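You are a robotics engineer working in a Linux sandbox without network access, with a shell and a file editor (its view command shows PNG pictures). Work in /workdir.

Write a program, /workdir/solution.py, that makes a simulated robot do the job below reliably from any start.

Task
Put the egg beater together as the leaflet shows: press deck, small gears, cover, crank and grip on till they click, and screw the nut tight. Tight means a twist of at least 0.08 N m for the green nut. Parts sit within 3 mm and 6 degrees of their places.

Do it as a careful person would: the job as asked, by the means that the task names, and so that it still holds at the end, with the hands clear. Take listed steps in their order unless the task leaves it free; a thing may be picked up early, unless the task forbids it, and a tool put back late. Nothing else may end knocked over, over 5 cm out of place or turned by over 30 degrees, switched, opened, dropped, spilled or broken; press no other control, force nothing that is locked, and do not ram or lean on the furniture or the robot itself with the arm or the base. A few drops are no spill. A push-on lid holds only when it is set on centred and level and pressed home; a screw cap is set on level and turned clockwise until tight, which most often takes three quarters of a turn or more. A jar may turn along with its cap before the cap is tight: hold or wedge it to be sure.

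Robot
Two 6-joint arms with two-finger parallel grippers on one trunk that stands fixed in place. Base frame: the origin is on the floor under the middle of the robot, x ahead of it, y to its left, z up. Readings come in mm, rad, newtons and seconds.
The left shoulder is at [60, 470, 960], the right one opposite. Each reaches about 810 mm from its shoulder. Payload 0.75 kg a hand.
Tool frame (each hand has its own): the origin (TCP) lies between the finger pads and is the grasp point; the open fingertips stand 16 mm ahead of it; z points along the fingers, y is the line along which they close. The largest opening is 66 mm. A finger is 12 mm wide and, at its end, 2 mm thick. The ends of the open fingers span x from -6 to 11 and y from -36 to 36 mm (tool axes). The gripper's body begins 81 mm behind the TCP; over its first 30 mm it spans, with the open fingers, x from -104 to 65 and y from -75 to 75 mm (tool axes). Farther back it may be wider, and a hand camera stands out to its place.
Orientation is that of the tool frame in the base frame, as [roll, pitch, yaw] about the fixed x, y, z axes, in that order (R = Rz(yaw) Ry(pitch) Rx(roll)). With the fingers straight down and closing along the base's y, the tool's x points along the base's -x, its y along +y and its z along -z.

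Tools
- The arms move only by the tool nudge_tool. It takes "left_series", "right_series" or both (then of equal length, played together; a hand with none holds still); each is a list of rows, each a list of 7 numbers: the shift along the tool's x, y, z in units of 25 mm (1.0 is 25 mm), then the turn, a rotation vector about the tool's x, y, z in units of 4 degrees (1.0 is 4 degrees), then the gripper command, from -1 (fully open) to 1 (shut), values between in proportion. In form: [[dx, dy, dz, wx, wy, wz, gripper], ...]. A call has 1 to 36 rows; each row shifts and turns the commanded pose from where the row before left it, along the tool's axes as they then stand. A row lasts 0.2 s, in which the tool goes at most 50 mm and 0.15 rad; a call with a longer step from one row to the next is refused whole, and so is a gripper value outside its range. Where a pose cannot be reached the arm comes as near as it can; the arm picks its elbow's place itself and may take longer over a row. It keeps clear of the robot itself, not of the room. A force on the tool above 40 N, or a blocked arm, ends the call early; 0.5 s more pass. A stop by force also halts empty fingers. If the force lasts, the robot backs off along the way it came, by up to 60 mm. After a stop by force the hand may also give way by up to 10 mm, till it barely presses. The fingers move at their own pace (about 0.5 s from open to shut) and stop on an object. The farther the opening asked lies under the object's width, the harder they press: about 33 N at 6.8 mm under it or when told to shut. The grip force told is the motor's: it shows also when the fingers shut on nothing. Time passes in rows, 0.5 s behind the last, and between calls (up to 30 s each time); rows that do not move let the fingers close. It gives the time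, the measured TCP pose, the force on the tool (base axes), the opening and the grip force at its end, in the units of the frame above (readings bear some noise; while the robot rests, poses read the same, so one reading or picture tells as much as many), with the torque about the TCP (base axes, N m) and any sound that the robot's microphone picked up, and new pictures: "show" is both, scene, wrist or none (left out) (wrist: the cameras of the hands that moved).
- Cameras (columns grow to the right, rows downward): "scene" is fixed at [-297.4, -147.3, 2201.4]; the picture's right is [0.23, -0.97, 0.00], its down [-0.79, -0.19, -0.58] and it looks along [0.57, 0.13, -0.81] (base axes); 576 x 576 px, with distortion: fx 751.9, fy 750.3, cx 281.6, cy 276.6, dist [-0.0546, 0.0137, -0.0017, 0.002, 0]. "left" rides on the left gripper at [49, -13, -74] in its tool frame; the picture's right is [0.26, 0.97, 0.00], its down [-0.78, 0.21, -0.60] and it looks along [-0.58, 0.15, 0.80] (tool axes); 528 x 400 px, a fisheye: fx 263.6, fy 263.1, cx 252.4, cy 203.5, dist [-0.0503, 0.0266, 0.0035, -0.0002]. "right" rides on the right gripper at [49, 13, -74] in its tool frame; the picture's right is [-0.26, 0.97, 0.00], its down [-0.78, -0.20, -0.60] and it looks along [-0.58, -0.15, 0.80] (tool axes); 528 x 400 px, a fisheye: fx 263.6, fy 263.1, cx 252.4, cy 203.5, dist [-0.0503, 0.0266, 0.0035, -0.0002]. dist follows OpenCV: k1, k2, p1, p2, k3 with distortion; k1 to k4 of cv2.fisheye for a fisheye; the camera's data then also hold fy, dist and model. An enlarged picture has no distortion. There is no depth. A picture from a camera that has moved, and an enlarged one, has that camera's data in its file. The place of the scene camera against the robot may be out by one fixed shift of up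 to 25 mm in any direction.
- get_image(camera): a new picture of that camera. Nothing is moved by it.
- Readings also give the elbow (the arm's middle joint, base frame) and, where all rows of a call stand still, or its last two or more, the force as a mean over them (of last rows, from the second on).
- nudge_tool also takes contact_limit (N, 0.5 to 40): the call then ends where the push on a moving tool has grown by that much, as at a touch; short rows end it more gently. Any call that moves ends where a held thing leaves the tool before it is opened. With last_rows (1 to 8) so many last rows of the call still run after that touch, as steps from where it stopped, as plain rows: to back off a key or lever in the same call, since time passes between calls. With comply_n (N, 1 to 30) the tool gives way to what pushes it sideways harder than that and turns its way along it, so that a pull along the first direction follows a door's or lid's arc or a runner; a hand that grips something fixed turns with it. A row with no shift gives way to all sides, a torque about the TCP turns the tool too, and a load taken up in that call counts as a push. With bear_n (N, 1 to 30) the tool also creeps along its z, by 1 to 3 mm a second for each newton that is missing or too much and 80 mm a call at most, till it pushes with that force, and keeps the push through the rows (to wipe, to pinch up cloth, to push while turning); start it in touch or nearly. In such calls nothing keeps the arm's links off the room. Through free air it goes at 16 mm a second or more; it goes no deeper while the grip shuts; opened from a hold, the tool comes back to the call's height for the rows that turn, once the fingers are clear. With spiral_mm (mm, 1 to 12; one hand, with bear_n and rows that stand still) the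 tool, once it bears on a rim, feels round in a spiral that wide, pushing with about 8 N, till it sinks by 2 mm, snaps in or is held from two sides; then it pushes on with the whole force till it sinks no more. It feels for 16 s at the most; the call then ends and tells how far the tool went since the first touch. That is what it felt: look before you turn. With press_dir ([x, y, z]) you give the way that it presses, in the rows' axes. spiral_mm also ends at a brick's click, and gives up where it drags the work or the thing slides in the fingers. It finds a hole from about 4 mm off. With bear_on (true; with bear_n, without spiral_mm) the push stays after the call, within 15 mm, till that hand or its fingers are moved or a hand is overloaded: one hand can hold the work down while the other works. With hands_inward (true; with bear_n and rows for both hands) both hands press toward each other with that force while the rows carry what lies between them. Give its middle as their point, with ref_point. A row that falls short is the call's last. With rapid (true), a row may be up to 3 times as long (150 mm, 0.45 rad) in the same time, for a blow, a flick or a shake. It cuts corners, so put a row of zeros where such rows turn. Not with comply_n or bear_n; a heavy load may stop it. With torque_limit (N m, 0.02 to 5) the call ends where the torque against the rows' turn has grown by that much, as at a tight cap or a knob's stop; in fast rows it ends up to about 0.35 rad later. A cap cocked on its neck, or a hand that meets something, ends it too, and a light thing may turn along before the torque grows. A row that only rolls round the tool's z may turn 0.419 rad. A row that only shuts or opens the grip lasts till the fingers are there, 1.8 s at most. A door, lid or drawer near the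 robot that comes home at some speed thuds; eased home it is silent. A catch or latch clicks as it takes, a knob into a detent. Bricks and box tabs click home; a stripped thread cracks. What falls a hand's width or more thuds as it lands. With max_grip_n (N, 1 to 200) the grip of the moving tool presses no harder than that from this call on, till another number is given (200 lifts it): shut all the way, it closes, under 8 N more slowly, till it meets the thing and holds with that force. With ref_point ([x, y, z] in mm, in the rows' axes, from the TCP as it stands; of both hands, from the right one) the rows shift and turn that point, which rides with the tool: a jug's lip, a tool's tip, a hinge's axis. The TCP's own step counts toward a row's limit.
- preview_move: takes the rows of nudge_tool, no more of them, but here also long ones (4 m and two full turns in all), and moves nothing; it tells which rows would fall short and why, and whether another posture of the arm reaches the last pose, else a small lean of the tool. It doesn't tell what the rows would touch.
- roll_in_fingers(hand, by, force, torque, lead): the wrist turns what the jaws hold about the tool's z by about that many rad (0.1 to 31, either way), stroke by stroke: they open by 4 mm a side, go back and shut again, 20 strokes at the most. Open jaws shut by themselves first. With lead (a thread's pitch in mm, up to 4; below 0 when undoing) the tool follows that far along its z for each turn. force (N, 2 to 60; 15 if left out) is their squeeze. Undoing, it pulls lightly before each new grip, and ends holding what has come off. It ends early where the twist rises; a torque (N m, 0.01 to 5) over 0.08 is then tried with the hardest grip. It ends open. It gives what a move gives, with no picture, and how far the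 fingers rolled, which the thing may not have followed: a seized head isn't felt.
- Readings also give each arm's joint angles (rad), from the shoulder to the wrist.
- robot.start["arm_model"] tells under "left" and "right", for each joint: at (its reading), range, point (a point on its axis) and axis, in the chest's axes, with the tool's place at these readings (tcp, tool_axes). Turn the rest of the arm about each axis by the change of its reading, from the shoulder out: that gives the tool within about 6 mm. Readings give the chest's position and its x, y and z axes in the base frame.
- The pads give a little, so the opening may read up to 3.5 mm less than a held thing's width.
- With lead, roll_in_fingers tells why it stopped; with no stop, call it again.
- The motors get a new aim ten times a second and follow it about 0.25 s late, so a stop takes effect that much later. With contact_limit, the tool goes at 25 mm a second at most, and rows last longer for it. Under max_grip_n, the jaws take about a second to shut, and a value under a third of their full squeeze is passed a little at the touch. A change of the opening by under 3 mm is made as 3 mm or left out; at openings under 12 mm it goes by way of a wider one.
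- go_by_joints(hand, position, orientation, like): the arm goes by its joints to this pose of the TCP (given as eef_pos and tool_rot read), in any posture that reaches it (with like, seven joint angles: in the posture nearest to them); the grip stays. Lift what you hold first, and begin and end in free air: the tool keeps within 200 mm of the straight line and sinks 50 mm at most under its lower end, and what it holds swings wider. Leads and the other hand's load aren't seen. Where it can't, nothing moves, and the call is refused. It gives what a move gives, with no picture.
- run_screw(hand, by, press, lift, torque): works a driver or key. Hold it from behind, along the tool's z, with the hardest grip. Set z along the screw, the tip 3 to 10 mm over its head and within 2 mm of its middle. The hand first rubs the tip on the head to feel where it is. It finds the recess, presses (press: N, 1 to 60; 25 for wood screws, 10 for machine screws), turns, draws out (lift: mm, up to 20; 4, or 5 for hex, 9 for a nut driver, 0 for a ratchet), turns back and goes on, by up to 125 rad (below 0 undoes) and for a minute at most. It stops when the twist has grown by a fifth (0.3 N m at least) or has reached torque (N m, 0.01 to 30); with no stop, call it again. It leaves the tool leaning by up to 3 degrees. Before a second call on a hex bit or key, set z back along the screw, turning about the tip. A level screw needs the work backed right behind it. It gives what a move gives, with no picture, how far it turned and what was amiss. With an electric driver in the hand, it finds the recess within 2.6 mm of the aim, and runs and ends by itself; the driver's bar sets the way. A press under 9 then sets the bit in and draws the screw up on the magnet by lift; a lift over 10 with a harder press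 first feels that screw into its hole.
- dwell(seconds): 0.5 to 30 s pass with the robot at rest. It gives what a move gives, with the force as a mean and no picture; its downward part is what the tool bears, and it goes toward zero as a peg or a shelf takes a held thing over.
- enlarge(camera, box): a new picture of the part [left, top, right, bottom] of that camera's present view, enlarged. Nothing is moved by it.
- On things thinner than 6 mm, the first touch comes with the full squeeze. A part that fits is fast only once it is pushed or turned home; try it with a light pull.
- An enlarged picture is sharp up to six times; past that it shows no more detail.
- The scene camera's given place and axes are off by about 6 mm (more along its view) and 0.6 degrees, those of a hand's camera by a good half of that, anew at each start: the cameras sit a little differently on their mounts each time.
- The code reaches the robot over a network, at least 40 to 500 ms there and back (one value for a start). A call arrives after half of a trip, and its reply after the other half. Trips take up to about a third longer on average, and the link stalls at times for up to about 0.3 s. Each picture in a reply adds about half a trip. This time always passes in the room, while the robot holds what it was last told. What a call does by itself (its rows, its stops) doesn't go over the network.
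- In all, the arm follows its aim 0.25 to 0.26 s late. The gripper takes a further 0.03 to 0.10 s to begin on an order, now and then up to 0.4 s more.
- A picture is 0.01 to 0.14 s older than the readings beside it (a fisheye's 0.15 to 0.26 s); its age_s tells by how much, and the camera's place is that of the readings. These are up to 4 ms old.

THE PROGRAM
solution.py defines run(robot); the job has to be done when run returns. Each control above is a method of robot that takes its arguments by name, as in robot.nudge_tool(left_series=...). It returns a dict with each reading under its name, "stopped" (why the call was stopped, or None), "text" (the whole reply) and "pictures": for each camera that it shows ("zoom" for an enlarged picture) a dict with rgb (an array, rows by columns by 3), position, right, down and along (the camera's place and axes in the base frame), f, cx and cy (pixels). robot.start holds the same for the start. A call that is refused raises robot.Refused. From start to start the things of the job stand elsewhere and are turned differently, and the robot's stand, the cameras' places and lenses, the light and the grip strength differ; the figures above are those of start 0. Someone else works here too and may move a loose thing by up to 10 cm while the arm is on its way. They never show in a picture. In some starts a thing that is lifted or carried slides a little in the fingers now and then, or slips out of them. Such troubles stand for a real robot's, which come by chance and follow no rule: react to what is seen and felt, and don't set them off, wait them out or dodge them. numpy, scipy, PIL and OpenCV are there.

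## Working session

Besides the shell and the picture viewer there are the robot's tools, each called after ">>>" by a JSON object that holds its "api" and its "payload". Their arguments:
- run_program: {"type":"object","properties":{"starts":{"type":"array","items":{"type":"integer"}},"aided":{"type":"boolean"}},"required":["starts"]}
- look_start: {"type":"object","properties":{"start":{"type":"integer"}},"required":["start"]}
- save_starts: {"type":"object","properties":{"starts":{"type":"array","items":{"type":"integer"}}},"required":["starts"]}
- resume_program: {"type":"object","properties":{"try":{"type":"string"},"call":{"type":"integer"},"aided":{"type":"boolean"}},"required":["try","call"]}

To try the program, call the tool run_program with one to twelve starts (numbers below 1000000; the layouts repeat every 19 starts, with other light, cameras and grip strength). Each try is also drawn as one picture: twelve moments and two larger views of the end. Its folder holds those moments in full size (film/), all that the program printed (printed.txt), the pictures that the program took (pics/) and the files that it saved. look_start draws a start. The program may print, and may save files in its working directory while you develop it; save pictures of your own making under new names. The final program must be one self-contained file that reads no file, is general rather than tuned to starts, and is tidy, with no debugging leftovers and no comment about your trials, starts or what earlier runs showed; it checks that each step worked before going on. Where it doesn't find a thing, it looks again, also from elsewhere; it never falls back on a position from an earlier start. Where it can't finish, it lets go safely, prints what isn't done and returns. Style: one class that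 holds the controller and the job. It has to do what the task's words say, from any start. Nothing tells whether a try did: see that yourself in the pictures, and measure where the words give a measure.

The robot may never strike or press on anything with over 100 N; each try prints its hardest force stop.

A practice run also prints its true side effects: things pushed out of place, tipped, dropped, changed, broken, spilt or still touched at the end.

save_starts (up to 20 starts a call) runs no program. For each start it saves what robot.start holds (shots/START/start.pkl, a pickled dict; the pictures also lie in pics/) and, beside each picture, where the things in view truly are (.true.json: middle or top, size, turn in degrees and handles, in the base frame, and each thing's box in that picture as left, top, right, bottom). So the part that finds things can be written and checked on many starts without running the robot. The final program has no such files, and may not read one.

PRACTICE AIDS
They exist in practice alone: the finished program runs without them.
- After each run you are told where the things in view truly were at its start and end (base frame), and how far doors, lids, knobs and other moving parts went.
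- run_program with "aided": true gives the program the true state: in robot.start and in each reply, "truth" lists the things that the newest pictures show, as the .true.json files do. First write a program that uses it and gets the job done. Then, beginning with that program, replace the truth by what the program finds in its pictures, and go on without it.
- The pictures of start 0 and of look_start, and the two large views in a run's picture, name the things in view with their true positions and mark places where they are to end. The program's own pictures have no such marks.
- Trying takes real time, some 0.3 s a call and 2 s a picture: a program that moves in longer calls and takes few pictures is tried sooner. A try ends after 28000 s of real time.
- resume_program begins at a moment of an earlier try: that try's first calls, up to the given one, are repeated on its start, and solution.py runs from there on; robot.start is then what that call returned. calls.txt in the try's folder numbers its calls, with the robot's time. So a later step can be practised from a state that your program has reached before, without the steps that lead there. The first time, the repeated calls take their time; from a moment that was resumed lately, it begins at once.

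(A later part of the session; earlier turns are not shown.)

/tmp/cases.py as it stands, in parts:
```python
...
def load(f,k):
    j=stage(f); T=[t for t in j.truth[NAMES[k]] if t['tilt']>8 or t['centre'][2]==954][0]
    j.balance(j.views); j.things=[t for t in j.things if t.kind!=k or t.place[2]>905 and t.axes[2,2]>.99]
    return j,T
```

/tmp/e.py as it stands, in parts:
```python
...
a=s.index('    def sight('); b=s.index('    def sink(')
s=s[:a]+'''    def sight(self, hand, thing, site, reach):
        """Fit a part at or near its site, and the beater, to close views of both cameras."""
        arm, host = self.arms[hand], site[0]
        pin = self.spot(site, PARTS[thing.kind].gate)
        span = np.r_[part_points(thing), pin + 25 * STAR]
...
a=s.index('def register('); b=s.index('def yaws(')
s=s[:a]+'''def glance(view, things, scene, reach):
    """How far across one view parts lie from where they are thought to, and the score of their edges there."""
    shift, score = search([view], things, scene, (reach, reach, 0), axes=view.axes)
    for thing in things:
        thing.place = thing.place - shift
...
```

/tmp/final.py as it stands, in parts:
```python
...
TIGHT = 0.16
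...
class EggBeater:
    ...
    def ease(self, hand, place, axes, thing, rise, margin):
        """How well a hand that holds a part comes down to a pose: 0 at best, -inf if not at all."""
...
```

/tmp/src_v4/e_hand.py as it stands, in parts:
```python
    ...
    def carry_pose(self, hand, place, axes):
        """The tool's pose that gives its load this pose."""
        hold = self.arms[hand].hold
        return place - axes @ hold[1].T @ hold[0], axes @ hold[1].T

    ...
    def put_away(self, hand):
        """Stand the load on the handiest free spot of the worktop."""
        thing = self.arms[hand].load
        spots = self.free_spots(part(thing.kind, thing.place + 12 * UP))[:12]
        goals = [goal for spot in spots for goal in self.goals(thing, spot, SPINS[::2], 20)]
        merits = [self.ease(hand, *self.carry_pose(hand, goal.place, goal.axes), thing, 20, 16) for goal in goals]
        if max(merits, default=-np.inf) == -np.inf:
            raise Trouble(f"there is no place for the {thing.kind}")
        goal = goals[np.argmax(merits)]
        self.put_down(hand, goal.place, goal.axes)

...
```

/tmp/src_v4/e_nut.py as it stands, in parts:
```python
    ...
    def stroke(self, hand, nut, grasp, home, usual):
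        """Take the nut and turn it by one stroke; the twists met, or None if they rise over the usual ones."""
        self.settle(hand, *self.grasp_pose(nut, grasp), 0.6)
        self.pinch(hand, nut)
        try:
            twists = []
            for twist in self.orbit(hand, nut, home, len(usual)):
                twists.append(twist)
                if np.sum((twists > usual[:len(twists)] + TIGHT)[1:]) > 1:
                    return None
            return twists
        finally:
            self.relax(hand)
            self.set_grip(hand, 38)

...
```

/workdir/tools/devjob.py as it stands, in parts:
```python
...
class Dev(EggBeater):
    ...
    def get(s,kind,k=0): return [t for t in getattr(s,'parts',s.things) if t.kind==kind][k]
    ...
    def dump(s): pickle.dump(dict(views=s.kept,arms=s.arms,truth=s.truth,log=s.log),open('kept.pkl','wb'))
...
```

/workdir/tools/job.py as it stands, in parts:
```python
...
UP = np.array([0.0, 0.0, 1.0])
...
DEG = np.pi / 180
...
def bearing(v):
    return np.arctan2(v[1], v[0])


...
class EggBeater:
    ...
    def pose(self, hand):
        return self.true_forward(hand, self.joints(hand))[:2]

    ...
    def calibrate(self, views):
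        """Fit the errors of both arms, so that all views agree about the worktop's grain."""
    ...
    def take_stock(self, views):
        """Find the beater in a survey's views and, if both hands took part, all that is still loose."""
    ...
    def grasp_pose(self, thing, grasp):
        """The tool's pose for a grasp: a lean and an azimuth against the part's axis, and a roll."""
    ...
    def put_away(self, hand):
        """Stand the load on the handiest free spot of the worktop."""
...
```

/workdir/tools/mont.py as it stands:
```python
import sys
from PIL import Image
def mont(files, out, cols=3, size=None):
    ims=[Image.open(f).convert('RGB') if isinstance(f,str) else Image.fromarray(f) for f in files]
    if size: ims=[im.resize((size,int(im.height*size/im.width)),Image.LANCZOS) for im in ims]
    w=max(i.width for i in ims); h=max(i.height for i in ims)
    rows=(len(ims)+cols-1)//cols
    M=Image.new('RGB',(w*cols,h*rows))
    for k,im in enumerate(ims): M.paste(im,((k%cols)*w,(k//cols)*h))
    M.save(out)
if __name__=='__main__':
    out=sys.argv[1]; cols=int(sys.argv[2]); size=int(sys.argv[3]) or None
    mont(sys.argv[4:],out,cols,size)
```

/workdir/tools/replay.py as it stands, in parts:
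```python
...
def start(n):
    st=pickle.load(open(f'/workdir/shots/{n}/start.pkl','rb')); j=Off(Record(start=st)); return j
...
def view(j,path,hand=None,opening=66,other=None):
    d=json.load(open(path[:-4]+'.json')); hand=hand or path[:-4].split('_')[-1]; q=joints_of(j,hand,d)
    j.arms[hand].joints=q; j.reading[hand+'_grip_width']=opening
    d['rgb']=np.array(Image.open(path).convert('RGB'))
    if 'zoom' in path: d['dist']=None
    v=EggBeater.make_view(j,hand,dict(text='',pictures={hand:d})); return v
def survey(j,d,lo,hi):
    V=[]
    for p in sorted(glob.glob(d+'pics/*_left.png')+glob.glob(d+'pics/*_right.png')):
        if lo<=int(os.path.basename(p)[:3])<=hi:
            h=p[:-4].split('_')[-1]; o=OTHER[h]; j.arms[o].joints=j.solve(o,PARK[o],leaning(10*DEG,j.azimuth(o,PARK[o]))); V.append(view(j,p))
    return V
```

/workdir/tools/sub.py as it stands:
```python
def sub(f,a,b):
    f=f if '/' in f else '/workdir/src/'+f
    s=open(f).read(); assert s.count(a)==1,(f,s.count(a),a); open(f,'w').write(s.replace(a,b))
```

>>> {"api": "run_program", "payload": {"starts": [106,107,108,109,110,111]}}

```text
start 106: the program ran to its end; ended at 1365 s after 1019 calls; force stops 0; side effects: none; picture: runs/034_start106/film.png
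truly, at the start (base frame, mm): beating jar middle [444.0, 26.0, 946.0], turned -102.0 degrees; beater whisk middle [313.0, 260.0, 968.0], turned -85.0 degrees; beater whisk middle [320.0, 185.0, 968.0], turned -85.0 degrees; drive gear middle [391.0, -122.0, 923.0], turned 71.0 degrees; gear deck middle [437.0, 218.0, 936.0], turned -90.0 degrees; small gear middle [488.0, -156.0, 909.0], turned -99.0 degrees; small gear middle [506.0, -269.0, 909.0], turned -67.0 degrees; gear cover middle [371.0, -334.0, 916.0], turned 9.0 degrees; crank arm middle [325.0, -72.0, 913.0], turned 99.0 degrees; crank grip middle [282.0, 8.0, 910.0], turned -84.0 degrees; green nut middle [502.0, -368.0, 908.0], turned -60.0 degrees; whisk rack middle [317.0, 222.0, 914.0], turned -85.0 degrees; oven mode dial middle [219.0, -30.0, 796.0], turned to 0.0 degrees (shut 0.0, open 270.0); oven temperature dial middle [219.0, -370.0, 796.0], turned to 0.0 degrees (shut 0.0, open 260.0)
truly, at the end (base frame, mm): beating jar middle [444.0, 30.0, 946.0], turned -105.0 degrees; beater whisk middle [436.0, 1.0, 963.0], turned -98.0 degrees; beater whisk middle [451.0, 59.0, 963.0], turned -87.0 degrees; drive gear middle [444.0, 30.0, 1021.0], turned 65.0 degrees; gear deck middle [444.0, 30.0, 1020.0], turned -104.0 degrees; small gear middle [436.0, 1.0, 1007.0], turned -93.0 degrees; small gear middle [451.0, 59.0, 1007.0], turned -95.0 degrees; gear cover middle [444.0, 30.0, 1015.0], turned 41.0 degrees; crank arm middle [438.0, 7.0, 1046.0], turned -105.0 degrees; crank grip middle [430.0, -21.0, 1056.0], turned 98.0 degrees; green nut middle [444.0, 30.0, 1053.0], turned 8.0 degrees; whisk rack middle [316.0, 223.0, 914.0], turned -85.0 degrees; leaflet middle [492.0, 474.0,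 1033.0], turned -22.0 degrees; oven temperature dial middle [219.0, -370.0, 796.0], turned to 0.0 degrees (shut 0.0, open 260.0)
truly, parts that move: oven mode dial turns from 0 (shut) to 270 (open) degrees: 0 at the start, 0 to 0 on the way, 0 at the end; oven temperature dial turns from 0 (shut) to 260 (open) degrees: 0 at the start, 0 to 0 on the way, 0 at the end; back left burner knob turns from 0 (shut) to 180 (open) degrees: 0 at the start, 0 to 0 on the way, 0 at the end; front left burner knob turns from 0 (shut) to 180 (open) degrees: 0 at the start, 0 to 0 on the way, 0 at the end
The egg beater is together and its nut is tight.

start 107: the program ran to its end; ended at 1259 s after 910 calls; force stops 0; side effects: none; picture: runs/034_start107/film.png
truly, at the start (base frame, mm): beating jar middle [386.0, -7.0, 946.0], turned -116.0 degrees; beater whisk middle [275.0, 255.0, 968.0], turned -87.0 degrees; beater whisk middle [279.0, 179.0, 968.0], turned -87.0 degrees; drive gear middle [273.0, -316.0, 923.0], turned 58.0 degrees; gear deck middle [424.0, 194.0, 936.0], turned 6.0 degrees; small gear middle [310.0, -198.0, 909.0], turned 113.0 degrees; small gear middle [390.0, -277.0, 909.0], turned 13.0 degrees; gear cover middle [461.0, -180.0, 916.0], turned 84.0 degrees; crank arm middle [239.0, -60.0, 913.0], turned 111.0 degrees; crank grip middle [510.0, -353.0, 910.0], turned -20.0 degrees; green nut middle [397.0, -337.0, 908.0], turned 3.0 degrees; whisk rack middle [277.0, 217.0, 914.0], turned -87.0 degrees; oven mode dial middle [219.0, -30.0, 796.0], turned to 0.0 degrees (shut 0.0, open 270.0); oven temperature dial middle [219.0, -370.0, 796.0], turned to 0.0 degrees (shut 0.0, open 260.0)
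truly, at the end (base frame, mm): beating jar middle [386.0, -15.0, 946.0], turned -124.0 degrees; beater whisk middle [369.0, -40.0, 963.0], turned -115.0 degrees; beater whisk middle [403.0, 10.0, 963.0], turned -99.0 degrees; gear deck middle [386.0, -15.0, 1020.0], turned 55.0 degrees; small gear middle [369.0, -40.0, 1007.0], turned 34.0 degrees; gear cover middle [386.0, -15.0, 1015.0], turned 76.0 degrees; crank arm middle [379.0, 7.0, 1046.0], turned 107.0 degrees; crank grip middle [370.0, 35.0, 1056.0], turned -148.0 degrees; green nut middle [386.0, -15.0, 1053.0], turned 35.0 degrees; whisk rack middle [278.0, 217.0, 914.0], turned -87.0 degrees; leaflet middle [492.0, 474.0, 1033.0], turned -22.0 degrees; oven temperature dial middle [219.0, -370.0, 796.0], turned to 0.0 degrees (shut 0.0, open 260.0)
truly, parts that move: oven mode dial turns from 0 (shut) to 270 (open) degrees: 0 at the start, 0 to 0 on the way, 0 at the end; oven temperature dial turns from 0 (shut) to 260 (open) degrees: 0 at the start, 0 to 0 on the way, 0 at the end; back left burner knob turns from 0 (shut) to 180 (open) degrees: 0 at the start, 0 to 0 on the way, 0 at the end; front left burner knob turns from 0 (shut) to 180 (open) degrees: 0 at the start, 0 to 0 on the way, 0 at the end; oven door turns from 0 (shut) to 88 (open) degrees: -0 at the start, -0 to -0 on the way, -0 at the end
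The egg beater is together and its nut is tight.

start 108: the program ran to its end; ended at 1710 s after 970 calls; force stops 0; side effects: none; picture: runs/034_start108/film.png
truly, at the start (base frame, mm): beating jar middle [447.0, 19.0, 946.0], turned -79.0 degrees; beater whisk middle [318.0, 264.0, 968.0], turned -96.0 degrees; beater whisk middle [309.0, 189.0, 968.0], turned -96.0 degrees; drive gear middle [364.0, -335.0, 923.0], turned -167.0 degrees; gear deck middle [456.0, 200.0, 936.0], turned 116.0 degrees; small gear middle [283.0, 4.0, 909.0], turned -152.0 degrees; small gear middle [416.0, -363.0, 909.0], turned -157.0 degrees; gear cover middle [444.0, -203.0, 916.0], turned 172.0 degrees; crank arm middle [339.0, 20.0, 913.0], turned 91.0 degrees; crank grip middle [324.0, -172.0, 910.0], turned -68.0 degrees; green nut middle [428.0, -96.0, 908.0], turned -48.0 degrees; whisk rack middle [313.0, 227.0, 914.0], turned -96.0 degrees; oven mode dial middle [219.0, -30.0, 796.0], turned to 0.0 degrees (shut 0.0, open 270.0); oven temperature dial middle [219.0, -370.0, 796.0], turned to 0.0 degrees (shut 0.0, open 260.0)
truly, at the end (base frame, mm): beating jar middle [438.0, 20.0, 946.0], turned -85.0 degrees; beater whisk middle [441.0, -10.0, 963.0], turned -113.0 degrees; beater whisk middle [435.0, 50.0, 963.0], turned -102.0 degrees; gear deck middle [438.0, 20.0, 1020.0], turned 96.0 degrees; small gear middle [435.0, 50.0, 1007.0], turned -148.0 degrees; small gear middle [441.0, -10.0, 1007.0], turned -128.0 degrees; gear cover middle [438.0, 20.0, 1015.0], turned -156.0 degrees; crank arm middle [437.0, -3.0, 1046.0], turned -92.0 degrees; crank grip middle [436.0, -32.0, 1056.0], turned -117.0 degrees; green nut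 middle [438.0, 20.0, 1053.0], turned -34.0 degrees; whisk rack middle [313.0, 226.0, 914.0], turned -97.0 degrees; leaflet middle [492.0, 474.0, 1033.0], turned -22.0 degrees; oven temperature dial middle [219.0, -370.0, 796.0], turned to 0.0 degrees (shut 0.0, open 260.0)
truly, parts that move: oven mode dial turns from 0 (shut) to 270 (open) degrees: 0 at the start, 0 to 0 on the way, 0 at the end; oven temperature dial turns from 0 (shut) to 260 (open) degrees: 0 at the start, 0 to 0 on the way, 0 at the end; back left burner knob turns from 0 (shut) to 180 (open) degrees: 0 at the start, 0 to 0 on the way, 0 at the end; front left burner knob turns from 0 (shut) to 180 (open) degrees: 0 at the start, 0 to 0 on the way, 0 at the end
The egg beater is together and its nut is tight.

start 109: the program ran to its end; ended at 1677 s after 1169 calls; force stops 0; side effects: none; picture: runs/034_start109/film.png
truly, at the start (base frame, mm): beating jar middle [425.0, -8.0, 946.0], turned -71.0 degrees; beater whisk middle [277.0, 198.0, 968.0], turned -84.0 degrees; beater whisk middle [286.0, 122.0, 968.0], turned -84.0 degrees; drive gear middle [305.0, -334.0, 923.0], turned -131.0 degrees; gear deck middle [425.0, 194.0, 936.0], turned 129.0 degrees; small gear middle [287.0, -169.0, 909.0], turned -61.0 degrees; small gear middle [282.0, -95.0, 909.0], turned -143.0 degrees; gear cover middle [408.0, -184.0, 916.0], turned 59.0 degrees; crank arm middle [283.0, 50.0, 913.0], turned -23.0 degrees; crank grip middle [425.0, -292.0, 910.0], turned -37.0 degrees; green nut middle [516.0, -131.0, 908.0], turned -179.0 degrees; whisk rack middle [281.0, 160.0, 914.0], turned -84.0 degrees; oven mode dial middle [219.0, -30.0, 796.0], turned to 0.0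 degrees (shut 0.0, open 270.0); leaflet middle [492.0, 474.0, 1033.0], turned -22.0 degrees; front left burner cap middle [675.0, 140.0, 924.0], turned -90.0 degrees; oven temperature dial middle [219.0, -370.0, 796.0], turned to 0.0 degrees (shut 0.0, open 260.0)
truly, at the end (base frame, mm): beating jar middle [424.0, -15.0, 946.0], turned -79.0 degrees; beater whisk middle [418.0, 14.0, 963.0], turned -112.0 degrees; drive gear middle [424.0, -15.0, 1021.0], turned -111.0 degrees; gear deck middle [424.0, -15.0, 1020.0], turned 103.0 degrees; gear cover middle [424.0, -15.0, 1015.0], turned 52.0 degrees; crank arm middle [427.0, 8.0, 1046.0], turned 81.0 degrees; crank grip middle [432.0, 37.0, 1056.0], turned -140.0 degrees; green nut middle [424.0, -15.0, 1053.0], turned -177.0 degrees; whisk rack middle [281.0, 160.0, 914.0], turned -84.0 degrees; leaflet middle [492.0, 474.0, 1033.0], turned -22.0 degrees; oven temperature dial middle [219.0, -370.0, 796.0], turned to 0.0 degrees (shut 0.0, open 260.0)
truly, parts that move: oven mode dial turns from 0 (shut) to 270 (open) degrees: 0 at the start, 0 to 0 on the way, 0 at the end; oven temperature dial turns from 0 (shut) to 260 (open) degrees: 0 at the start, 0 to 0 on the way, 0 at the end; back left burner knob turns from 0 (shut) to 180 (open) degrees: 0 at the start, 0 to 0 on the way, 0 at the end; front left burner knob turns from 0 (shut) to 180 (open) degrees: 0 at the start, 0 to 0 on the way, 0 at the end
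the cover has slipped from the right hand; looking again
the crank is not where it should be; looking again
the crank is not where it should be; looking again
there is no place for the crank; looking again
The egg beater is together and its nut is tight.

start 110: the program ran to its end; ended at 1511 s after 1040 calls; force stops 0; side effects: none; picture: runs/034_start110/film.png
truly, at the start (base frame, mm): beating jar middle [520.0, 54.0, 946.0], turned 97.0 degrees; beater whisk middle [363.0, 307.0, 968.0], turned -105.0 degrees; beater whisk middle [343.0, 233.0, 968.0], turned -105.0 degrees; drive gear middle [407.0, 51.0, 923.0], turned 25.0 degrees; gear deck middle [500.0, 241.0, 936.0], turned -92.0 degrees; small gear middle [445.0, -262.0, 909.0], turned -165.0 degrees; small gear middle [489.0, -204.0, 909.0], turned -53.0 degrees; gear cover middle [382.0, -113.0, 916.0], turned 178.0 degrees; crank arm middle [389.0, 139.0, 913.0], turned -108.0 degrees; crank grip middle [565.0, -270.0, 910.0], turned -11.0 degrees; green nut middle [393.0, -266.0, 908.0], turned -40.0 degrees; whisk rack middle [353.0, 270.0, 914.0], turned -105.0 degrees; oven mode dial middle [269.0, 20.0, 796.0], turned to 0.0 degrees (shut 0.0, open 270.0); oven temperature dial middle [269.0, -320.0, 796.0], turned to 0.0 degrees (shut 0.0, open 260.0)
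truly, at the end (base frame, mm): beating jar middle [514.0, 56.0, 946.0], turned 93.0 degrees; beater whisk middle [516.0, 26.0, 963.0], turned -120.0 degrees; beater whisk middle [512.0, 86.0, 963.0], turned -111.0 degrees; drive gear middle [514.0, 56.0, 1021.0], turned 39.0 degrees; gear deck middle [514.0, 56.0, 1020.0], turned -84.0 degrees; small gear middle [516.0, 26.0, 1007.0], turned -119.0 degrees; small gear middle [511.0, 86.0, 1007.0], turned -29.0 degrees; gear cover middle [514.0, 56.0, 1015.0], turned -166.0 degrees; crank arm middle [514.0, 33.0, 1046.0], turned -91.0 degrees; crank grip middle [513.0, 3.0, 1056.0], turned -113.0 degrees; green nut middle [514.0, 56.0, 1053.0], turned -34.0 degrees; whisk rack middle [352.0, 271.0, 914.0], turned -105.0 degrees; oven temperature dial middle [269.0, -320.0, 796.0], turned to 0.0 degrees (shut 0.0, open 260.0); leaflet middle [542.0, 524.0, 1033.0], turned -22.0 degrees
truly, parts that move: oven mode dial turns from 0 (shut) to 270 (open) degrees: 0 at the start, 0 to 0 on the way, 0 at the end; oven temperature dial turns from 0 (shut) to 260 (open) degrees: 0 at the start, 0 to 0 on the way, 0 at the end; back left burner knob turns from 0 (shut) to 180 (open) degrees: 0 at the start, 0 to 0 on the way, 0 at the end; front left burner knob turns from 0 (shut) to 180 (open) degrees: 0 at the start, 0 to 0 on the way, 0 at the end; oven door turns from 0 (shut) to 88 (open) degrees: -0 at the start, -0 to -0 on the way, -0 at the end
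The egg beater is together and its nut is tight.

start 111: the program ran to its end; ended at 1464 s after 975 calls; force stops 0; side effects: none; picture: runs/034_start111/film.png
truly, at the start (base frame, mm): beating jar middle [502.0, 60.0, 946.0], turned -95.0 degrees; beater whisk middle [350.0, 237.0, 968.0], turned -88.0 degrees; beater whisk middle [352.0, 161.0, 968.0], turned -88.0 degrees; drive gear middle [480.0, -204.0, 923.0], turned 137.0 degrees; gear deck middle [496.0, 254.0, 936.0], turned -91.0 degrees; small gear middle [326.0, -144.0, 909.0], turned -129.0 degrees; small gear middle [394.0, -227.0, 909.0], turned 133.0 degrees; gear cover middle [424.0, -102.0, 916.0], turned -86.0 degrees; crank arm middle [303.0, -31.0, 913.0], turned 65.0 degrees; crank grip middle [456.0, -311.0, 910.0], turned 178.0 degrees; green nut middle [401.0, -299.0, 908.0], turned -71.0 degrees; whisk rack middle [351.0, 199.0, 914.0], turned -88.0 degrees; oven mode dial middle [269.0, 20.0, 796.0], turned to 0.0 degrees (shut 0.0, open 270.0); oven temperature dial middle [269.0, -320.0, 796.0], turned to 0.0 degrees (shut 0.0, open 260.0)
truly, at the end (base frame, mm): beating jar middle [495.0, 62.0, 946.0], turned -98.0 degrees; beater whisk middle [491.0, 32.0, 963.0], turned -101.0 degrees; beater whisk middle [500.0, 92.0, 963.0], turned -85.0 degrees; drive gear middle [495.0, 62.0, 1021.0], turned 136.0 degrees; gear deck middle [495.0, 62.0, 1020.0], turned -98.0 degrees; small gear middle [500.0, 92.0, 1007.0], turned -123.0 degrees; small gear middle [491.0, 32.0, 1007.0], turned 129.0 degrees; gear cover middle [495.0, 62.0, 1015.0], turned -68.0 degrees; crank arm middle [496.0, 38.0, 1046.0], turned -89.0 degrees; crank grip middle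 [496.0, 9.0, 1056.0], turned -112.0 degrees; green nut middle [495.0, 62.0, 1053.0], turned -97.0 degrees; whisk rack middle [352.0, 202.0, 914.0], turned -88.0 degrees; oven temperature dial middle [269.0, -320.0, 796.0], turned to 0.0 degrees (shut 0.0, open 260.0); leaflet middle [551.0, 524.0, 1033.0], turned -23.0 degrees
truly, parts that move: oven mode dial turns from 0 (shut) to 270 (open) degrees: 0 at the start, 0 to 0 on the way, 0 at the end; oven temperature dial turns from 0 (shut) to 260 (open) degrees: 0 at the start, 0 to 0 on the way, 0 at the end; back left burner knob turns from 0 (shut) to 180 (open) degrees: 0 at the start, 0 to 0 on the way, 0 at the end; front left burner knob turns from 0 (shut) to 180 (open) degrees: 0 at the start, 0 to 0 on the way, 0 at the end; oven door turns from 0 (shut) to 88 (open) degrees: -0 at the start, -0 to -0 on the way, -0 at the end
The egg beater is together and its nut is tight.
```

```bash
cd /workdir; ls runs/034_start109/pics/*.png | xargs -n1 basename | sort -n | tr '\n' ' ' | sed 's/.png//g; s/_zoom/z/g; s/_left/L/g; s/_right/R/g'
```

```text
000L 000R 000_scene 008L 012L 015L 019L 023L 026L 030L 034L 039R 042R 046R 049R 053R 057R 061R 067z 082z 083z 086z 087z 114z 115z 123z 139z 140z 146z 147z 175z 176z 181z 196z 197z 205z 206z 231z 232z 237z 253z 254z 257z 258z 291z 292z 297z 319z 320z 323z 324z 345z 346z 353z 367z 368z 371z 372z 398z 399z 403z 417L 421L 425L 429L 434L 438L 442L 446L 451R 456R 460R 464R 468R 472R 476R 482z 495z 496z 500z 501z 528z 529z 534z 550z 551z 559L 563L 567L 571L 575L 579L 583L 587L 596z 597z 604L 608L 612L 616L 621L 625L 629L 633L 638L 642L 646L 650L 655L 659L 663L 667L 675z 676z 680z 681z 707z 708z 713z 718z 737z 738z 743z 744z 771z 772z 776z 789z 790z 794z 795z 811z 812z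 817z 819z 838z 861z 884z 904z 929z 954z 977z 995z 1014z 1035z 1059z 1079z 1101z 1128z 1148z 1170z 1189z 1211z 
```

>>> {"api": "save_starts", "payload": {"starts": [109]}}

```text
shots/109: start.pkl, pics/000_scene.true.json, pics/000_right.true.json, pics/000_left.true.json
```

```bash
cd /workdir/runs/034_start109/pics; python3 /workdir/tools/mont.py /tmp/m1.png 4 320 534_zoom.png 550_zoom.png 551_zoom.png 596_zoom.png 597_zoom.png 675_zoom.png 676_zoom.png 681_zoom.png
```

```text
(no output)
```

View /tmp/m1.png

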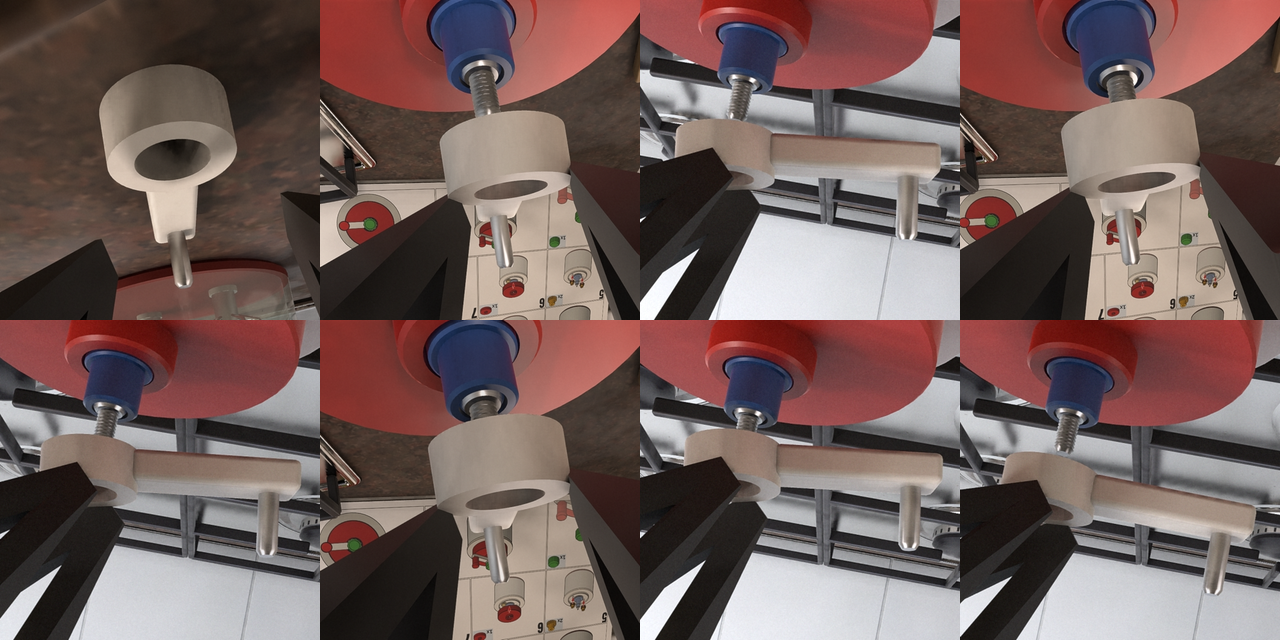

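```bash
cd /workdir; export OMP_NUM_THREADS=1; cat > /tmp/r109.py <<'EOF'
import sys,os; sys.path.insert(0,'/workdir/tools')
from replay import *
d='/workdir/runs/034_start109/'
j=start(109)
if not os.path.exists('/tmp/j109.pkl'):
    V=survey(j,d,8,61); j.calibrate(V); j.take_stock(V); pickle.dump(vars(j)|{'robot':None,'raw':None},open('/tmp/j109.pkl','wb'))
vars(j).update(pickle.load(open('/tmp/j109.pkl','rb')))
j.things=[t for t in j.things if t.kind in('jar','rack','crank','grip','nut')]
c=j.get('crank'); view(j,d+'pics/534_zoom.png','right',40); R=j.pose('right')[1]; lean,az=np.arccos(-R[2,2]),bearing(R[:,2]); print('lean',lean/DEG,'az',az/DEG)
P=c.place.copy(),c.axes.copy()
j.put_down=lambda h,p,a:print('   put down at',np.round(p),round(bearing(a[:,0])/DEG))
for dz in (0.5,0,-0.5,-1,-1.5,-2):
    c.place,c.axes=P; tcp,tool=j.grasp_pose(c,(lean,az,0)); tcp=tcp+dz*UP; a=j.arms['right']; a.load=c; a.hold=((c.place-tcp)@tool,tool.T@c.axes); c.place=c.place+160*UP
    print(dz,end='')
    try: j.put_away('right')
    except Trouble as e: print('  ',e)
EOF
python3 /tmp/r109.py 2>&1 | grep -v '^pin'
```

```text
calibrated: shared 998 all 4404 median 0.39
lean 45.011018451617296 az -10.173038259645434
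0.5   put down at [285.  45. 900.] 57
0   put down at [285.  45. 900.] 57
-0.5   put down at [285.  45. 900.] 57
-1   put down at [285.  45. 900.] 57
-1.5   there is no place for the crank
-2   there is no place for the crank
```

```bash
cd /workdir; export OMP_NUM_THREADS=1; cat > /tmp/e3.py <<'EOF'
import sys; sys.path.insert(0,'/workdir/tools')
from sub import sub
sub('e_hand.py','''        merits = [self.ease(hand, *self.carry_pose(hand, goal.place, goal.axes), thing, 20, 16) for goal in goals]
''','''        poses = [self.carry_pose(hand, goal.place + 3 * UP, goal.axes) for goal in goals]
        merits = [self.ease(hand, *pose, thing, 20, 16) for pose in poses]
''')
sub('e_nut.py','''                if np.sum((twists > usual[:len(twists)] + TIGHT)[1:]) > 1:
                    return None
''','''                rises = (twists - usual[:len(twists)])[1:]
                if np.sum(rises > TIGHT) > 1:
                    print(f"The twist on the nut has risen by {rises.max():.2f} N m.")
                    return None
''')
EOF
python3 /tmp/e3.py; python3 tools/dev.py; python3 /tmp/r109.py 2>&1 | grep -v '^pin'; python3 - <<'EOF'
import numpy as np
usual=np.median([np.full(5,0.2)],0); tw=[]
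for t in (0.5,0.1,0.4,0.45):
    tw.append(np.float64(t)); r=(tw-usual[:len(tw)])[1:]; print(r,np.sum(r>0.16)>1,np.sum((tw>usual[:len(tw)]+0.16)[1:])>1)
EOF
python3 tools/final.py; cp solution.py tools/final_v5.py; rm -rf /tmp/src_v5; cp -r src /tmp/src_v5; diff tools/final_v4.py solution.py
```

```text
lean 45.011018451617296 az -10.173038259645434
0.5   put down at [285.  45. 900.] 57
0   put down at [285.  45. 900.] 57
-0.5   put down at [285.  45. 900.] 57
-1   put down at [285.  45. 900.] 57
-1.5   put down at [285.  45. 900.] 57
-2   put down at [285.  45. 900.] 57
[] False False
[-0.1] False False
[-0.1  0.2] False False
[-0.1   0.2   0.25] True True
unused local search score
unused local strays total
lines 1922 long []
1527c1527,1528
<         merits = [self.ease(hand, *self.carry_pose(hand, goal.place, goal.axes), thing, 20, 16) for goal in goals]
---
>         poses = [self.carry_pose(hand, goal.place + 3 * UP, goal.axes) for goal in goals]
>         merits = [self.ease(hand, *pose, thing, 20, 16) for pose in poses]
1748c1749,1751
<                 if np.sum((twists > usual[:len(twists)] + TIGHT)[1:]) > 1:
---
>                 rises = (twists - usual[:len(twists)])[1:]
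>                 if np.sum(rises > TIGHT) > 1:
>                     print(f"The twist on the nut has risen by {rises.max():.2f} N m.")
```

>>> {"api": "run_program", "payload": {"starts": [112,113,114,115,116,117]}}

```text
start 112: the program ran to its end; ended at 1603 s after 1105 calls; force stops 0; side effects: none; picture: runs/036_start112/film.png
truly, at the start (base frame, mm): beating jar middle [516.0, 39.0, 946.0], turned -88.0 degrees; beater whisk middle [383.0, 310.0, 968.0], turned -78.0 degrees; beater whisk middle [399.0, 236.0, 968.0], turned -78.0 degrees; drive gear middle [483.0, -318.0, 923.0], turned 175.0 degrees; gear deck middle [520.0, 233.0, 936.0], turned -96.0 degrees; small gear middle [396.0, -188.0, 909.0], turned 171.0 degrees; small gear middle [361.0, 67.0, 909.0], turned -7.0 degrees; gear cover middle [507.0, -113.0, 916.0], turned -74.0 degrees; crank arm middle [397.0, 151.0, 913.0], turned 74.0 degrees; crank grip middle [577.0, -326.0, 910.0], turned -134.0 degrees; green nut middle [514.0, -248.0, 908.0], turned -41.0 degrees; whisk rack middle [391.0, 273.0, 914.0], turned -78.0 degrees; oven mode dial middle [319.0, 20.0, 796.0], turned to 0.0 degrees (shut 0.0, open 270.0); oven temperature dial middle [319.0, -320.0, 796.0], turned to 0.0 degrees (shut 0.0, open 260.0)
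truly, at the end (base frame, mm): beating jar middle [509.0, 45.0, 946.0], turned -100.0 degrees; beater whisk middle [504.0, 16.0, 963.0], turned -119.0 degrees; beater whisk middle [514.0, 74.0, 963.0], turned -98.0 degrees; drive gear middle [509.0, 45.0, 1021.0], turned -159.0 degrees; gear deck middle [509.0, 45.0, 1020.0], turned -99.0 degrees; gear cover middle [509.0, 45.0, 1015.0], turned -86.0 degrees; crank arm middle [505.0, 22.0, 1046.0], turned -99.0 degrees; crank grip middle [500.0, -7.0, 1056.0], turned -128.0 degrees; green nut middle [509.0, 45.0, 1053.0], turned -85.0 degrees; whisk rack middle [392.0, 274.0, 914.0], turned -77.0 degrees; oven temperature dial middle [319.0, -320.0, 796.0], turned to 0.0 degrees (shut 0.0, open 260.0); leaflet middle [592.0, 524.0, 1033.0], turned -22.0 degrees
truly, parts that move: oven mode dial turns from 0 (shut) to 270 (open) degrees: 0 at the start, 0 to 0 on the way, 0 at the end; oven temperature dial turns from 0 (shut) to 260 (open) degrees: 0 at the start, 0 to 0 on the way, 0 at the end; back left burner knob turns from 0 (shut) to 180 (open) degrees: 0 at the start, 0 to 0 on the way, 0 at the end; front left burner knob turns from 0 (shut) to 180 (open) degrees: 0 at the start, 0 to 0 on the way, 0 at the end
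the crank has slipped from the left hand; looking again
The twist on the nut has risen by 0.47 N m.
The egg beater is together and its nut is tight.

start 113: the program ran to its end; ended at 1335 s after 961 calls; force stops 0; side effects: none; picture: runs/036_start113/film.png
truly, at the start (base frame, mm): beating jar middle [451.0, 10.0, 946.0], turned -100.0 degrees; beater whisk middle [285.0, 261.0, 968.0], turned -77.0 degrees; beater whisk middle [302.0, 187.0, 968.0], turned -77.0 degrees; drive gear middle [315.0, -207.0, 923.0], turned 75.0 degrees; gear deck middle [435.0, 185.0, 936.0], turned 8.0 degrees; small gear middle [510.0, -142.0, 909.0], turned -55.0 degrees; small gear middle [336.0, -283.0, 909.0], turned 17.0 degrees; gear cover middle [426.0, -168.0, 916.0], turned -92.0 degrees; crank arm middle [320.0, 44.0, 913.0], turned -150.0 degrees; crank grip middle [454.0, -341.0, 910.0], turned -163.0 degrees; green nut middle [304.0, -50.0, 908.0], turned -124.0 degrees; whisk rack middle [294.0, 224.0, 914.0], turned -77.0 degrees; oven mode dial middle [219.0, -30.0, 796.0], turned to 0.0 degrees (shut 0.0, open 270.0); leaflet middle [495.0, 466.0, 1033.0], turned -19.0 degrees; front left burner cap middle [675.0, 140.0, 924.0], turned -90.0 degrees; front left burner crown middle [675.0, 140.0, 915.0], turned -90.0 degrees
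truly, at the end (base frame, mm): beating jar middle [446.0, 13.0, 946.0], turned -108.0 degrees; beater whisk middle [438.0, -16.0, 963.0], turned -100.0 degrees; beater whisk middle [454.0, 42.0, 963.0], turned -89.0 degrees; gear deck middle [446.0, 13.0, 1020.0], turned 76.0 degrees; small gear middle [438.0, -17.0, 1007.0], turned -54.0 degrees; gear cover middle [446.0, 13.0, 1015.0], turned -99.0 degrees; crank arm middle [434.0, -7.0, 1046.0], turned -119.0 degrees; crank grip middle [420.0, -33.0, 1056.0], turned -122.0 degrees; green nut middle [446.0, 13.0, 1053.0], turned -137.0 degrees; whisk rack middle [293.0, 224.0, 914.0], turned -77.0 degrees; leaflet middle [495.0, 466.0, 1033.0], turned -19.0 degrees; oven temperature dial middle [219.0, -370.0, 796.0], turned to 0.0 degrees (shut 0.0, open 260.0)
truly, parts that move: oven mode dial turns from 0 (shut) to 270 (open) degrees: 0 at the start, 0 to 0 on the way, 0 at the end; oven temperature dial turns from 0 (shut) to 260 (open) degrees: 0 at the start, 0 to 0 on the way, 0 at the end; back left burner knob turns from 0 (shut) to 180 (open) degrees: 0 at the start, 0 to 0 on the way, 0 at the end; front left burner knob turns from 0 (shut) to 180 (open) degrees: 0 at the start, 0 to 0 on the way, 0 at the end
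The twist on the nut has risen by 0.34 N m.
The egg beater is together and its nut is tight.

start 114: the program ran to its end; ended at 1557 s after 1113 calls; force stops 0; side effects: none; picture: runs/036_start114/film.png
truly, at the start (base frame, mm): beating jar middle [547.0, 24.0, 946.0], turned 88.0 degrees; beater whisk middle [410.0, 231.0, 968.0], turned -108.0 degrees; beater whisk middle [387.0, 159.0, 968.0], turned -108.0 degrees; gear deck middle [546.0, 201.0, 936.0], turned -73.0 degrees; small gear middle [403.0, -264.0, 909.0], turned 11.0 degrees; small gear middle [468.0, -128.0, 909.0], turned -37.0 degrees; gear cover middle [568.0, -190.0, 916.0], turned -111.0 degrees; crank arm middle [406.0, 19.0, 913.0], turned -123.0 degrees; crank grip middle [499.0, -287.0, 910.0], turned -55.0 degrees; green nut middle [393.0, -164.0, 908.0], turned -50.0 degrees; whisk rack middle [398.0, 195.0, 914.0], turned -108.0 degrees; oven mode dial middle [319.0, -30.0, 796.0], turned to 0.0 degrees (shut 0.0, open 270.0)
truly, at the end (base frame, mm): beating jar middle [542.0, 26.0, 946.0], turned 86.0 degrees; beater whisk middle [544.0, 56.0, 963.0], turned -119.0 degrees; beater whisk middle [541.0, -4.0, 963.0], turned -119.0 degrees; drive gear middle [542.0, 26.0, 1021.0], turned -123.0 degrees; gear deck middle [542.0, 26.0, 1020.0], turned -92.0 degrees; small gear middle [541.0, -4.0, 1007.0], turned 23.0 degrees; small gear middle [544.0, 56.0, 1007.0], turned -45.0 degrees; gear cover middle [542.0, 26.0, 1015.0], turned -83.0 degrees; crank arm middle [537.0, 3.0, 1046.0], turned -102.0 degrees; crank grip middle [531.0, -26.0, 1056.0], turned -175.0 degrees; green nut middle [542.0, 26.0, 1053.0], turned -31.0 degrees; whisk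 rack middle [398.0, 196.0, 914.0], turned -108.0 degrees; oven temperature dial middle [319.0, -370.0, 796.0], turned to 0.0 degrees (shut 0.0, open 260.0); leaflet middle [592.0, 474.0, 1033.0], turned -22.0 degrees
truly, parts that move: oven mode dial turns from 0 (shut) to 270 (open) degrees: 0 at the start, 0 to 0 on the way, 0 at the end; oven temperature dial turns from 0 (shut) to 260 (open) degrees: 0 at the start, 0 to 0 on the way, 0 at the end; back left burner knob turns from 0 (shut) to 180 (open) degrees: 0 at the start, 0 to 0 on the way, 0 at the end; oven door turns from 0 (shut) to 88 (open) degrees: -0 at the start, -0 to -0 on the way, -0 at the end
the crank is not where it should be; looking again
The twist on the nut has risen by 0.38 N m.
The egg beater is together and its nut is tight.

start 115: the program ran to its end; ended at 1938 s after 1324 calls; force stops 2, the hardest at 40 N; side effects: eb crank is still touched; picture: runs/036_start115/film.png
truly, at the start (base frame, mm): beating jar middle [499.0, 7.0, 946.0], turned -94.0 degrees; beater whisk middle [329.0, 232.0, 968.0], turned -81.0 degrees; beater whisk middle [340.0, 157.0, 968.0], turned -81.0 degrees; drive gear middle [481.0, -218.0, 923.0], turned 5.0 degrees; gear deck middle [492.0, 188.0, 936.0], turned 41.0 degrees; small gear middle [405.0, -141.0, 909.0], turned -25.0 degrees; small gear middle [475.0, -124.0, 909.0], turned -30.0 degrees; gear cover middle [373.0, -286.0, 916.0], turned 122.0 degrees; crank arm middle [340.0, 70.0, 913.0], turned 157.0 degrees; crank grip middle [483.0, -290.0, 910.0], turned -86.0 degrees; green nut middle [379.0, -30.0, 908.0], turned -87.0 degrees; whisk rack middle [334.0, 195.0, 914.0], turned -81.0 degrees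; oven mode dial middle [269.0, -30.0, 796.0], turned to 0.0 degrees (shut 0.0, open 270.0); leaflet middle [554.0, 480.0, 1033.0], turned -22.0 degrees
truly, at the end (base frame, mm): beating jar middle [498.0, 7.0, 946.0], turned -95.0 degrees; beater whisk middle [500.0, 37.0, 963.0], turned -83.0 degrees; beater whisk middle [496.0, -23.0, 963.0], turned -95.0 degrees; drive gear middle [452.0, -158.0, 923.0], turned 3.0 degrees; gear deck middle [498.0, 7.0, 1020.0], turned 86.0 degrees; gear cover middle [498.0, 7.0, 1015.0], turned 160.0 degrees; crank arm middle [495.0, 33.0, 1082.0], turned 96.0 degrees; crank grip middle [483.0, -290.0, 910.0], turned -86.0 degrees; green nut middle [379.0, -30.0, 908.0], turned -87.0 degrees; whisk rack middle [334.0, 193.0, 914.0], turned -80.0 degrees; front left burner cap middle [725.0, 140.0, 924.0], turned -90.0 degrees; front left burner crown middle [725.0, 140.0, 915.0], turned -90.0 degrees; front middle burner cap middle [725.0, -150.0, 924.0], turned -90.0 degrees; front middle burner crown middle [725.0, -150.0, 915.0], turned -90.0 degrees; oven temperature dial middle [269.0, -370.0, 796.0], turned to 0.0 degrees (shut 0.0, open 260.0); oven mode dial middle [269.0, -30.0, 796.0], turned to 0.0 degrees (shut 0.0, open 270.0)
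truly, parts that move: oven mode dial turns from 0 (shut) to 270 (open) degrees: 0 at the start, 0 to 0 on the way, 0 at the end; oven temperature dial turns from 0 (shut) to 260 (open) degrees: 0 at the start, 0 to 0 on the way, 0 at the end; back left burner knob turns from 0 (shut) to 180 (open) degrees: 0 at the start, 0 to 0 on the way, 0 at the end; front left burner knob turns from 0 (shut) to 180 (open) degrees: 0 at the start, 0 to 0 on the way, 0 at the end
the jar is not where it was; looking again
the jar is not where it was; looking again
the crank has slipped from the right hand; looking again
the crank does not go home; looking again
there is no place for the crank; looking again
the left hand cannot reach [ 510.    2. 1074.]; looking again
there is no place for the crank; looking again
the left hand cannot reach [ 509.    2. 1077.]; looking again
there is no place for the crank; looking again
the left hand cannot reach [ 508.    2. 1073.]; looking again
Given up: the left hand cannot reach [ 508.    2. 1073.]. Not put on: crank, nut, grip. The nut is not tight.
While clearing up, there is no place for the crank.

start 116: the program ran to its end; ended at 1392 s after 959 calls; force stops 0; side effects: none; picture: runs/036_start116/film.png
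truly, at the start (base frame, mm): beating jar middle [536.0, 71.0, 946.0], turned -101.0 degrees; beater whisk middle [391.0, 284.0, 968.0], turned -85.0 degrees; beater whisk middle [398.0, 208.0, 968.0], turned -85.0 degrees; drive gear middle [454.0, -255.0, 923.0], turned 94.0 degrees; gear deck middle [529.0, 249.0, 936.0], turned -176.0 degrees; small gear middle [418.0, -85.0, 909.0], turned -161.0 degrees; small gear middle [599.0, -175.0, 909.0], turned -31.0 degrees; gear cover middle [516.0, -115.0, 916.0], turned -94.0 degrees; crank arm middle [392.0, 117.0, 913.0], turned 7.0 degrees; crank grip middle [416.0, -151.0, 910.0], turned -49.0 degrees; green nut middle [553.0, -240.0, 908.0], turned 129.0 degrees; whisk rack middle [394.0, 246.0, 914.0], turned -85.0 degrees; oven mode dial middle [319.0, 20.0, 796.0], turned to 0.0 degrees (shut 0.0, open 270.0); oven temperature dial middle [319.0, -320.0, 796.0], turned to 0.0 degrees (shut 0.0, open 260.0)
truly, at the end (base frame, mm): beating jar middle [524.0, 73.0, 946.0], turned -111.0 degrees; beater whisk middle [514.0, 45.0, 963.0], turned -99.0 degrees; beater whisk middle [535.0, 101.0, 963.0], turned -95.0 degrees; drive gear middle [524.0, 73.0, 1021.0], turned 112.0 degrees; gear deck middle [524.0, 73.0, 1020.0], turned -111.0 degrees; small gear middle [535.0, 101.0, 1007.0], turned -179.0 degrees; small gear middle [514.0, 45.0, 1007.0], turned -39.0 degrees; gear cover middle [524.0, 73.0, 1015.0], turned -103.0 degrees; crank arm middle [519.0, 50.0, 1046.0], turned -102.0 degrees; crank grip middle [513.0, 21.0, 1056.0], turned -125.0 degrees; green nut middle [524.0, 73.0, 1053.0], turned 156.0 degrees; whisk rack middle [394.0, 244.0, 914.0], turned -84.0 degrees; oven temperature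 dial middle [319.0, -320.0, 796.0], turned to 0.0 degrees (shut 0.0, open 260.0); leaflet middle [592.0, 524.0, 1033.0], turned -22.0 degrees
truly, parts that move: oven mode dial turns from 0 (shut) to 270 (open) degrees: 0 at the start, 0 to 0 on the way, 0 at the end; oven temperature dial turns from 0 (shut) to 260 (open) degrees: 0 at the start, 0 to 0 on the way, 0 at the end; back left burner knob turns from 0 (shut) to 180 (open) degrees: 0 at the start, 0 to 0 on the way, 0 at the end; oven door turns from 0 (shut) to 88 (open) degrees: -0 at the start, -0 to -0 on the way, -0 at the end
The twist on the nut has risen by 0.39 N m.
The egg beater is together and its nut is tight.

start 117: the program ran to its end; ended at 1686 s after 1074 calls; force stops 0; side effects: none; picture: runs/036_start117/film.png
truly, at the start (base frame, mm): beating jar middle [447.0, 36.0, 946.0], turned 94.0 degrees; beater whisk middle [301.0, 263.0, 968.0], turned -81.0 degrees; beater whisk middle [313.0, 188.0, 968.0], turned -81.0 degrees; drive gear middle [338.0, -313.0, 923.0], turned 174.0 degrees; gear deck middle [433.0, 198.0, 936.0], turned -89.0 degrees; small gear middle [475.0, -356.0, 909.0], turned 21.0 degrees; small gear middle [318.0, -218.0, 909.0], turned 79.0 degrees; gear cover middle [433.0, -180.0, 916.0], turned -28.0 degrees; crank arm middle [299.0, 1.0, 913.0], turned -180.0 degrees; crank grip middle [309.0, -71.0, 910.0], turned -156.0 degrees; green nut middle [398.0, -286.0, 908.0], turned -70.0 degrees; whisk rack middle [307.0, 226.0, 914.0], turned -81.0 degrees; oven mode dial middle [219.0, -30.0, 796.0], turned to 0.0 degrees (shut 0.0, open 270.0); oven temperature dial middle [219.0, -370.0, 796.0], turned to 0.0 degrees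 (shut 0.0, open 260.0); front middle burner cap middle [675.0, -150.0, 924.0], turned -90.0 degrees; front middle burner crown middle [675.0, -150.0, 915.0], turned -90.0 degrees
truly, at the end (base frame, mm): beating jar middle [442.0, 37.0, 946.0], turned 91.0 degrees; beater whisk middle [443.0, 7.0, 963.0], turned -95.0 degrees; beater whisk middle [441.0, 67.0, 963.0], turned -82.0 degrees; gear deck middle [442.0, 37.0, 1020.0], turned -87.0 degrees; small gear middle [443.0, 7.0, 1007.0], turned 57.0 degrees; gear cover middle [442.0, 37.0, 1015.0], turned -10.0 degrees; crank arm middle [434.0, 14.0, 1046.0], turned -109.0 degrees; crank grip middle [424.0, -13.0, 1056.0], turned -114.0 degrees; green nut middle [442.0, 37.0, 1053.0], turned -46.0 degrees; whisk rack middle [307.0, 226.0, 914.0], turned -81.0 degrees; leaflet middle [492.0, 479.0, 1033.0], turned -23.0 degrees; oven temperature dial middle [219.0, -370.0, 796.0], turned to 0.0 degrees (shut 0.0, open 260.0)
truly, parts that move: oven mode dial turns from 0 (shut) to 270 (open) degrees: 0 at the start, 0 to 0 on the way, 0 at the end; oven temperature dial turns from 0 (shut) to 260 (open) degrees: 0 at the start, 0 to 0 on the way, 0 at the end; back left burner knob turns from 0 (shut) to 180 (open) degrees: 0 at the start, 0 to 0 on the way, 0 at the end; front left burner knob turns from 0 (shut) to 180 (open) degrees: 0 at the start, 0 to 0 on the way, 0 at the end; oven door turns from 0 (shut) to 88 (open) degrees: -0 at the start, -0 to -0 on the way, -0 at the end
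the deck is not where it was; looking again
The twist on the nut has risen by 0.39 N m.
The egg beater is together and its nut is tight.
```

```bash
cd /workdir; ls -la --time-style=full-iso runs/036_start11*/printed.txt | awk '{print $7,$9}'; ls runs/036_start115/pics/*.png | xargs -n1 basename | sort -n | tr '\n' ' ' | sed 's/.png//g; s/_zoom/z/g; s/_left/L/g; s/_right/R/g'
```

```text
08:16:47.285369555 runs/036_start112/printed.txt
08:11:35.393383562 runs/036_start113/printed.txt
08:16:18.477370849 runs/036_start114/printed.txt
08:21:15.693357501 runs/036_start115/printed.txt
08:12:00.337382442 runs/036_start116/printed.txt
08:19:04.533363392 runs/036_start117/printed.txt
000L 000R 000_scene 009L 012L 016L 020L 023L 027L 031L 034L 039R 043R 047R 050R 054R 058R 061R 068z 088z 089z 092z 093z 113z 114z 119z 143z 144z 153z 154z 169z 170z 175z 191z 192z 196z 197z 229z 230z 235z 250z 251z 258z 259z 282z 283z 290z 304z 305z 311z 312z 336z 337z 342z 357z 358z 361z 362z 385z 386z 390z 405z 406z 414z 415z 434z 435z 443L 447L 451L 455L 459L 464L 468L 472L 481z 482z 489L 493L 497L 502L 506L 510L 514L 518L 541z 560z 561z 564z 565z 591z 592z 597z 622z 636L 640L 645L 649L 653L 657L 661L 665L 670R 674R 678R 683R 687R 691R 695R 701z 726z 740z 741z 743z 744z 770z 771z 773z 774z 800z 801z 805z 806z 834z 835z 840z 841z 863z 864z 871z 872z 1017R 1021R 1025R 1030R 1034R 1038R 1042R 1047R 1051R 1055R 1059R 1063R 1067R 1071R 1080z 1081z 1086z 1087z 1118z 1119z 1125z 1126z 1178z 1179z 1182z 1183z 1222z 1223z 1228z 1229z 1236R 1240R 1244R 1248R 1252R 1256R 1260R 1265R 1269R 1274R 1278R 1282R 1286R 1290R 1298z 1299z 1305z 1306z 1313R 1317R 1321R 1325R 1330R 1334R 1338R 1343R 1347R 1351R 1355R 1359R 1363R 1367R 1375z 1376z 1387z 1388z 
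```

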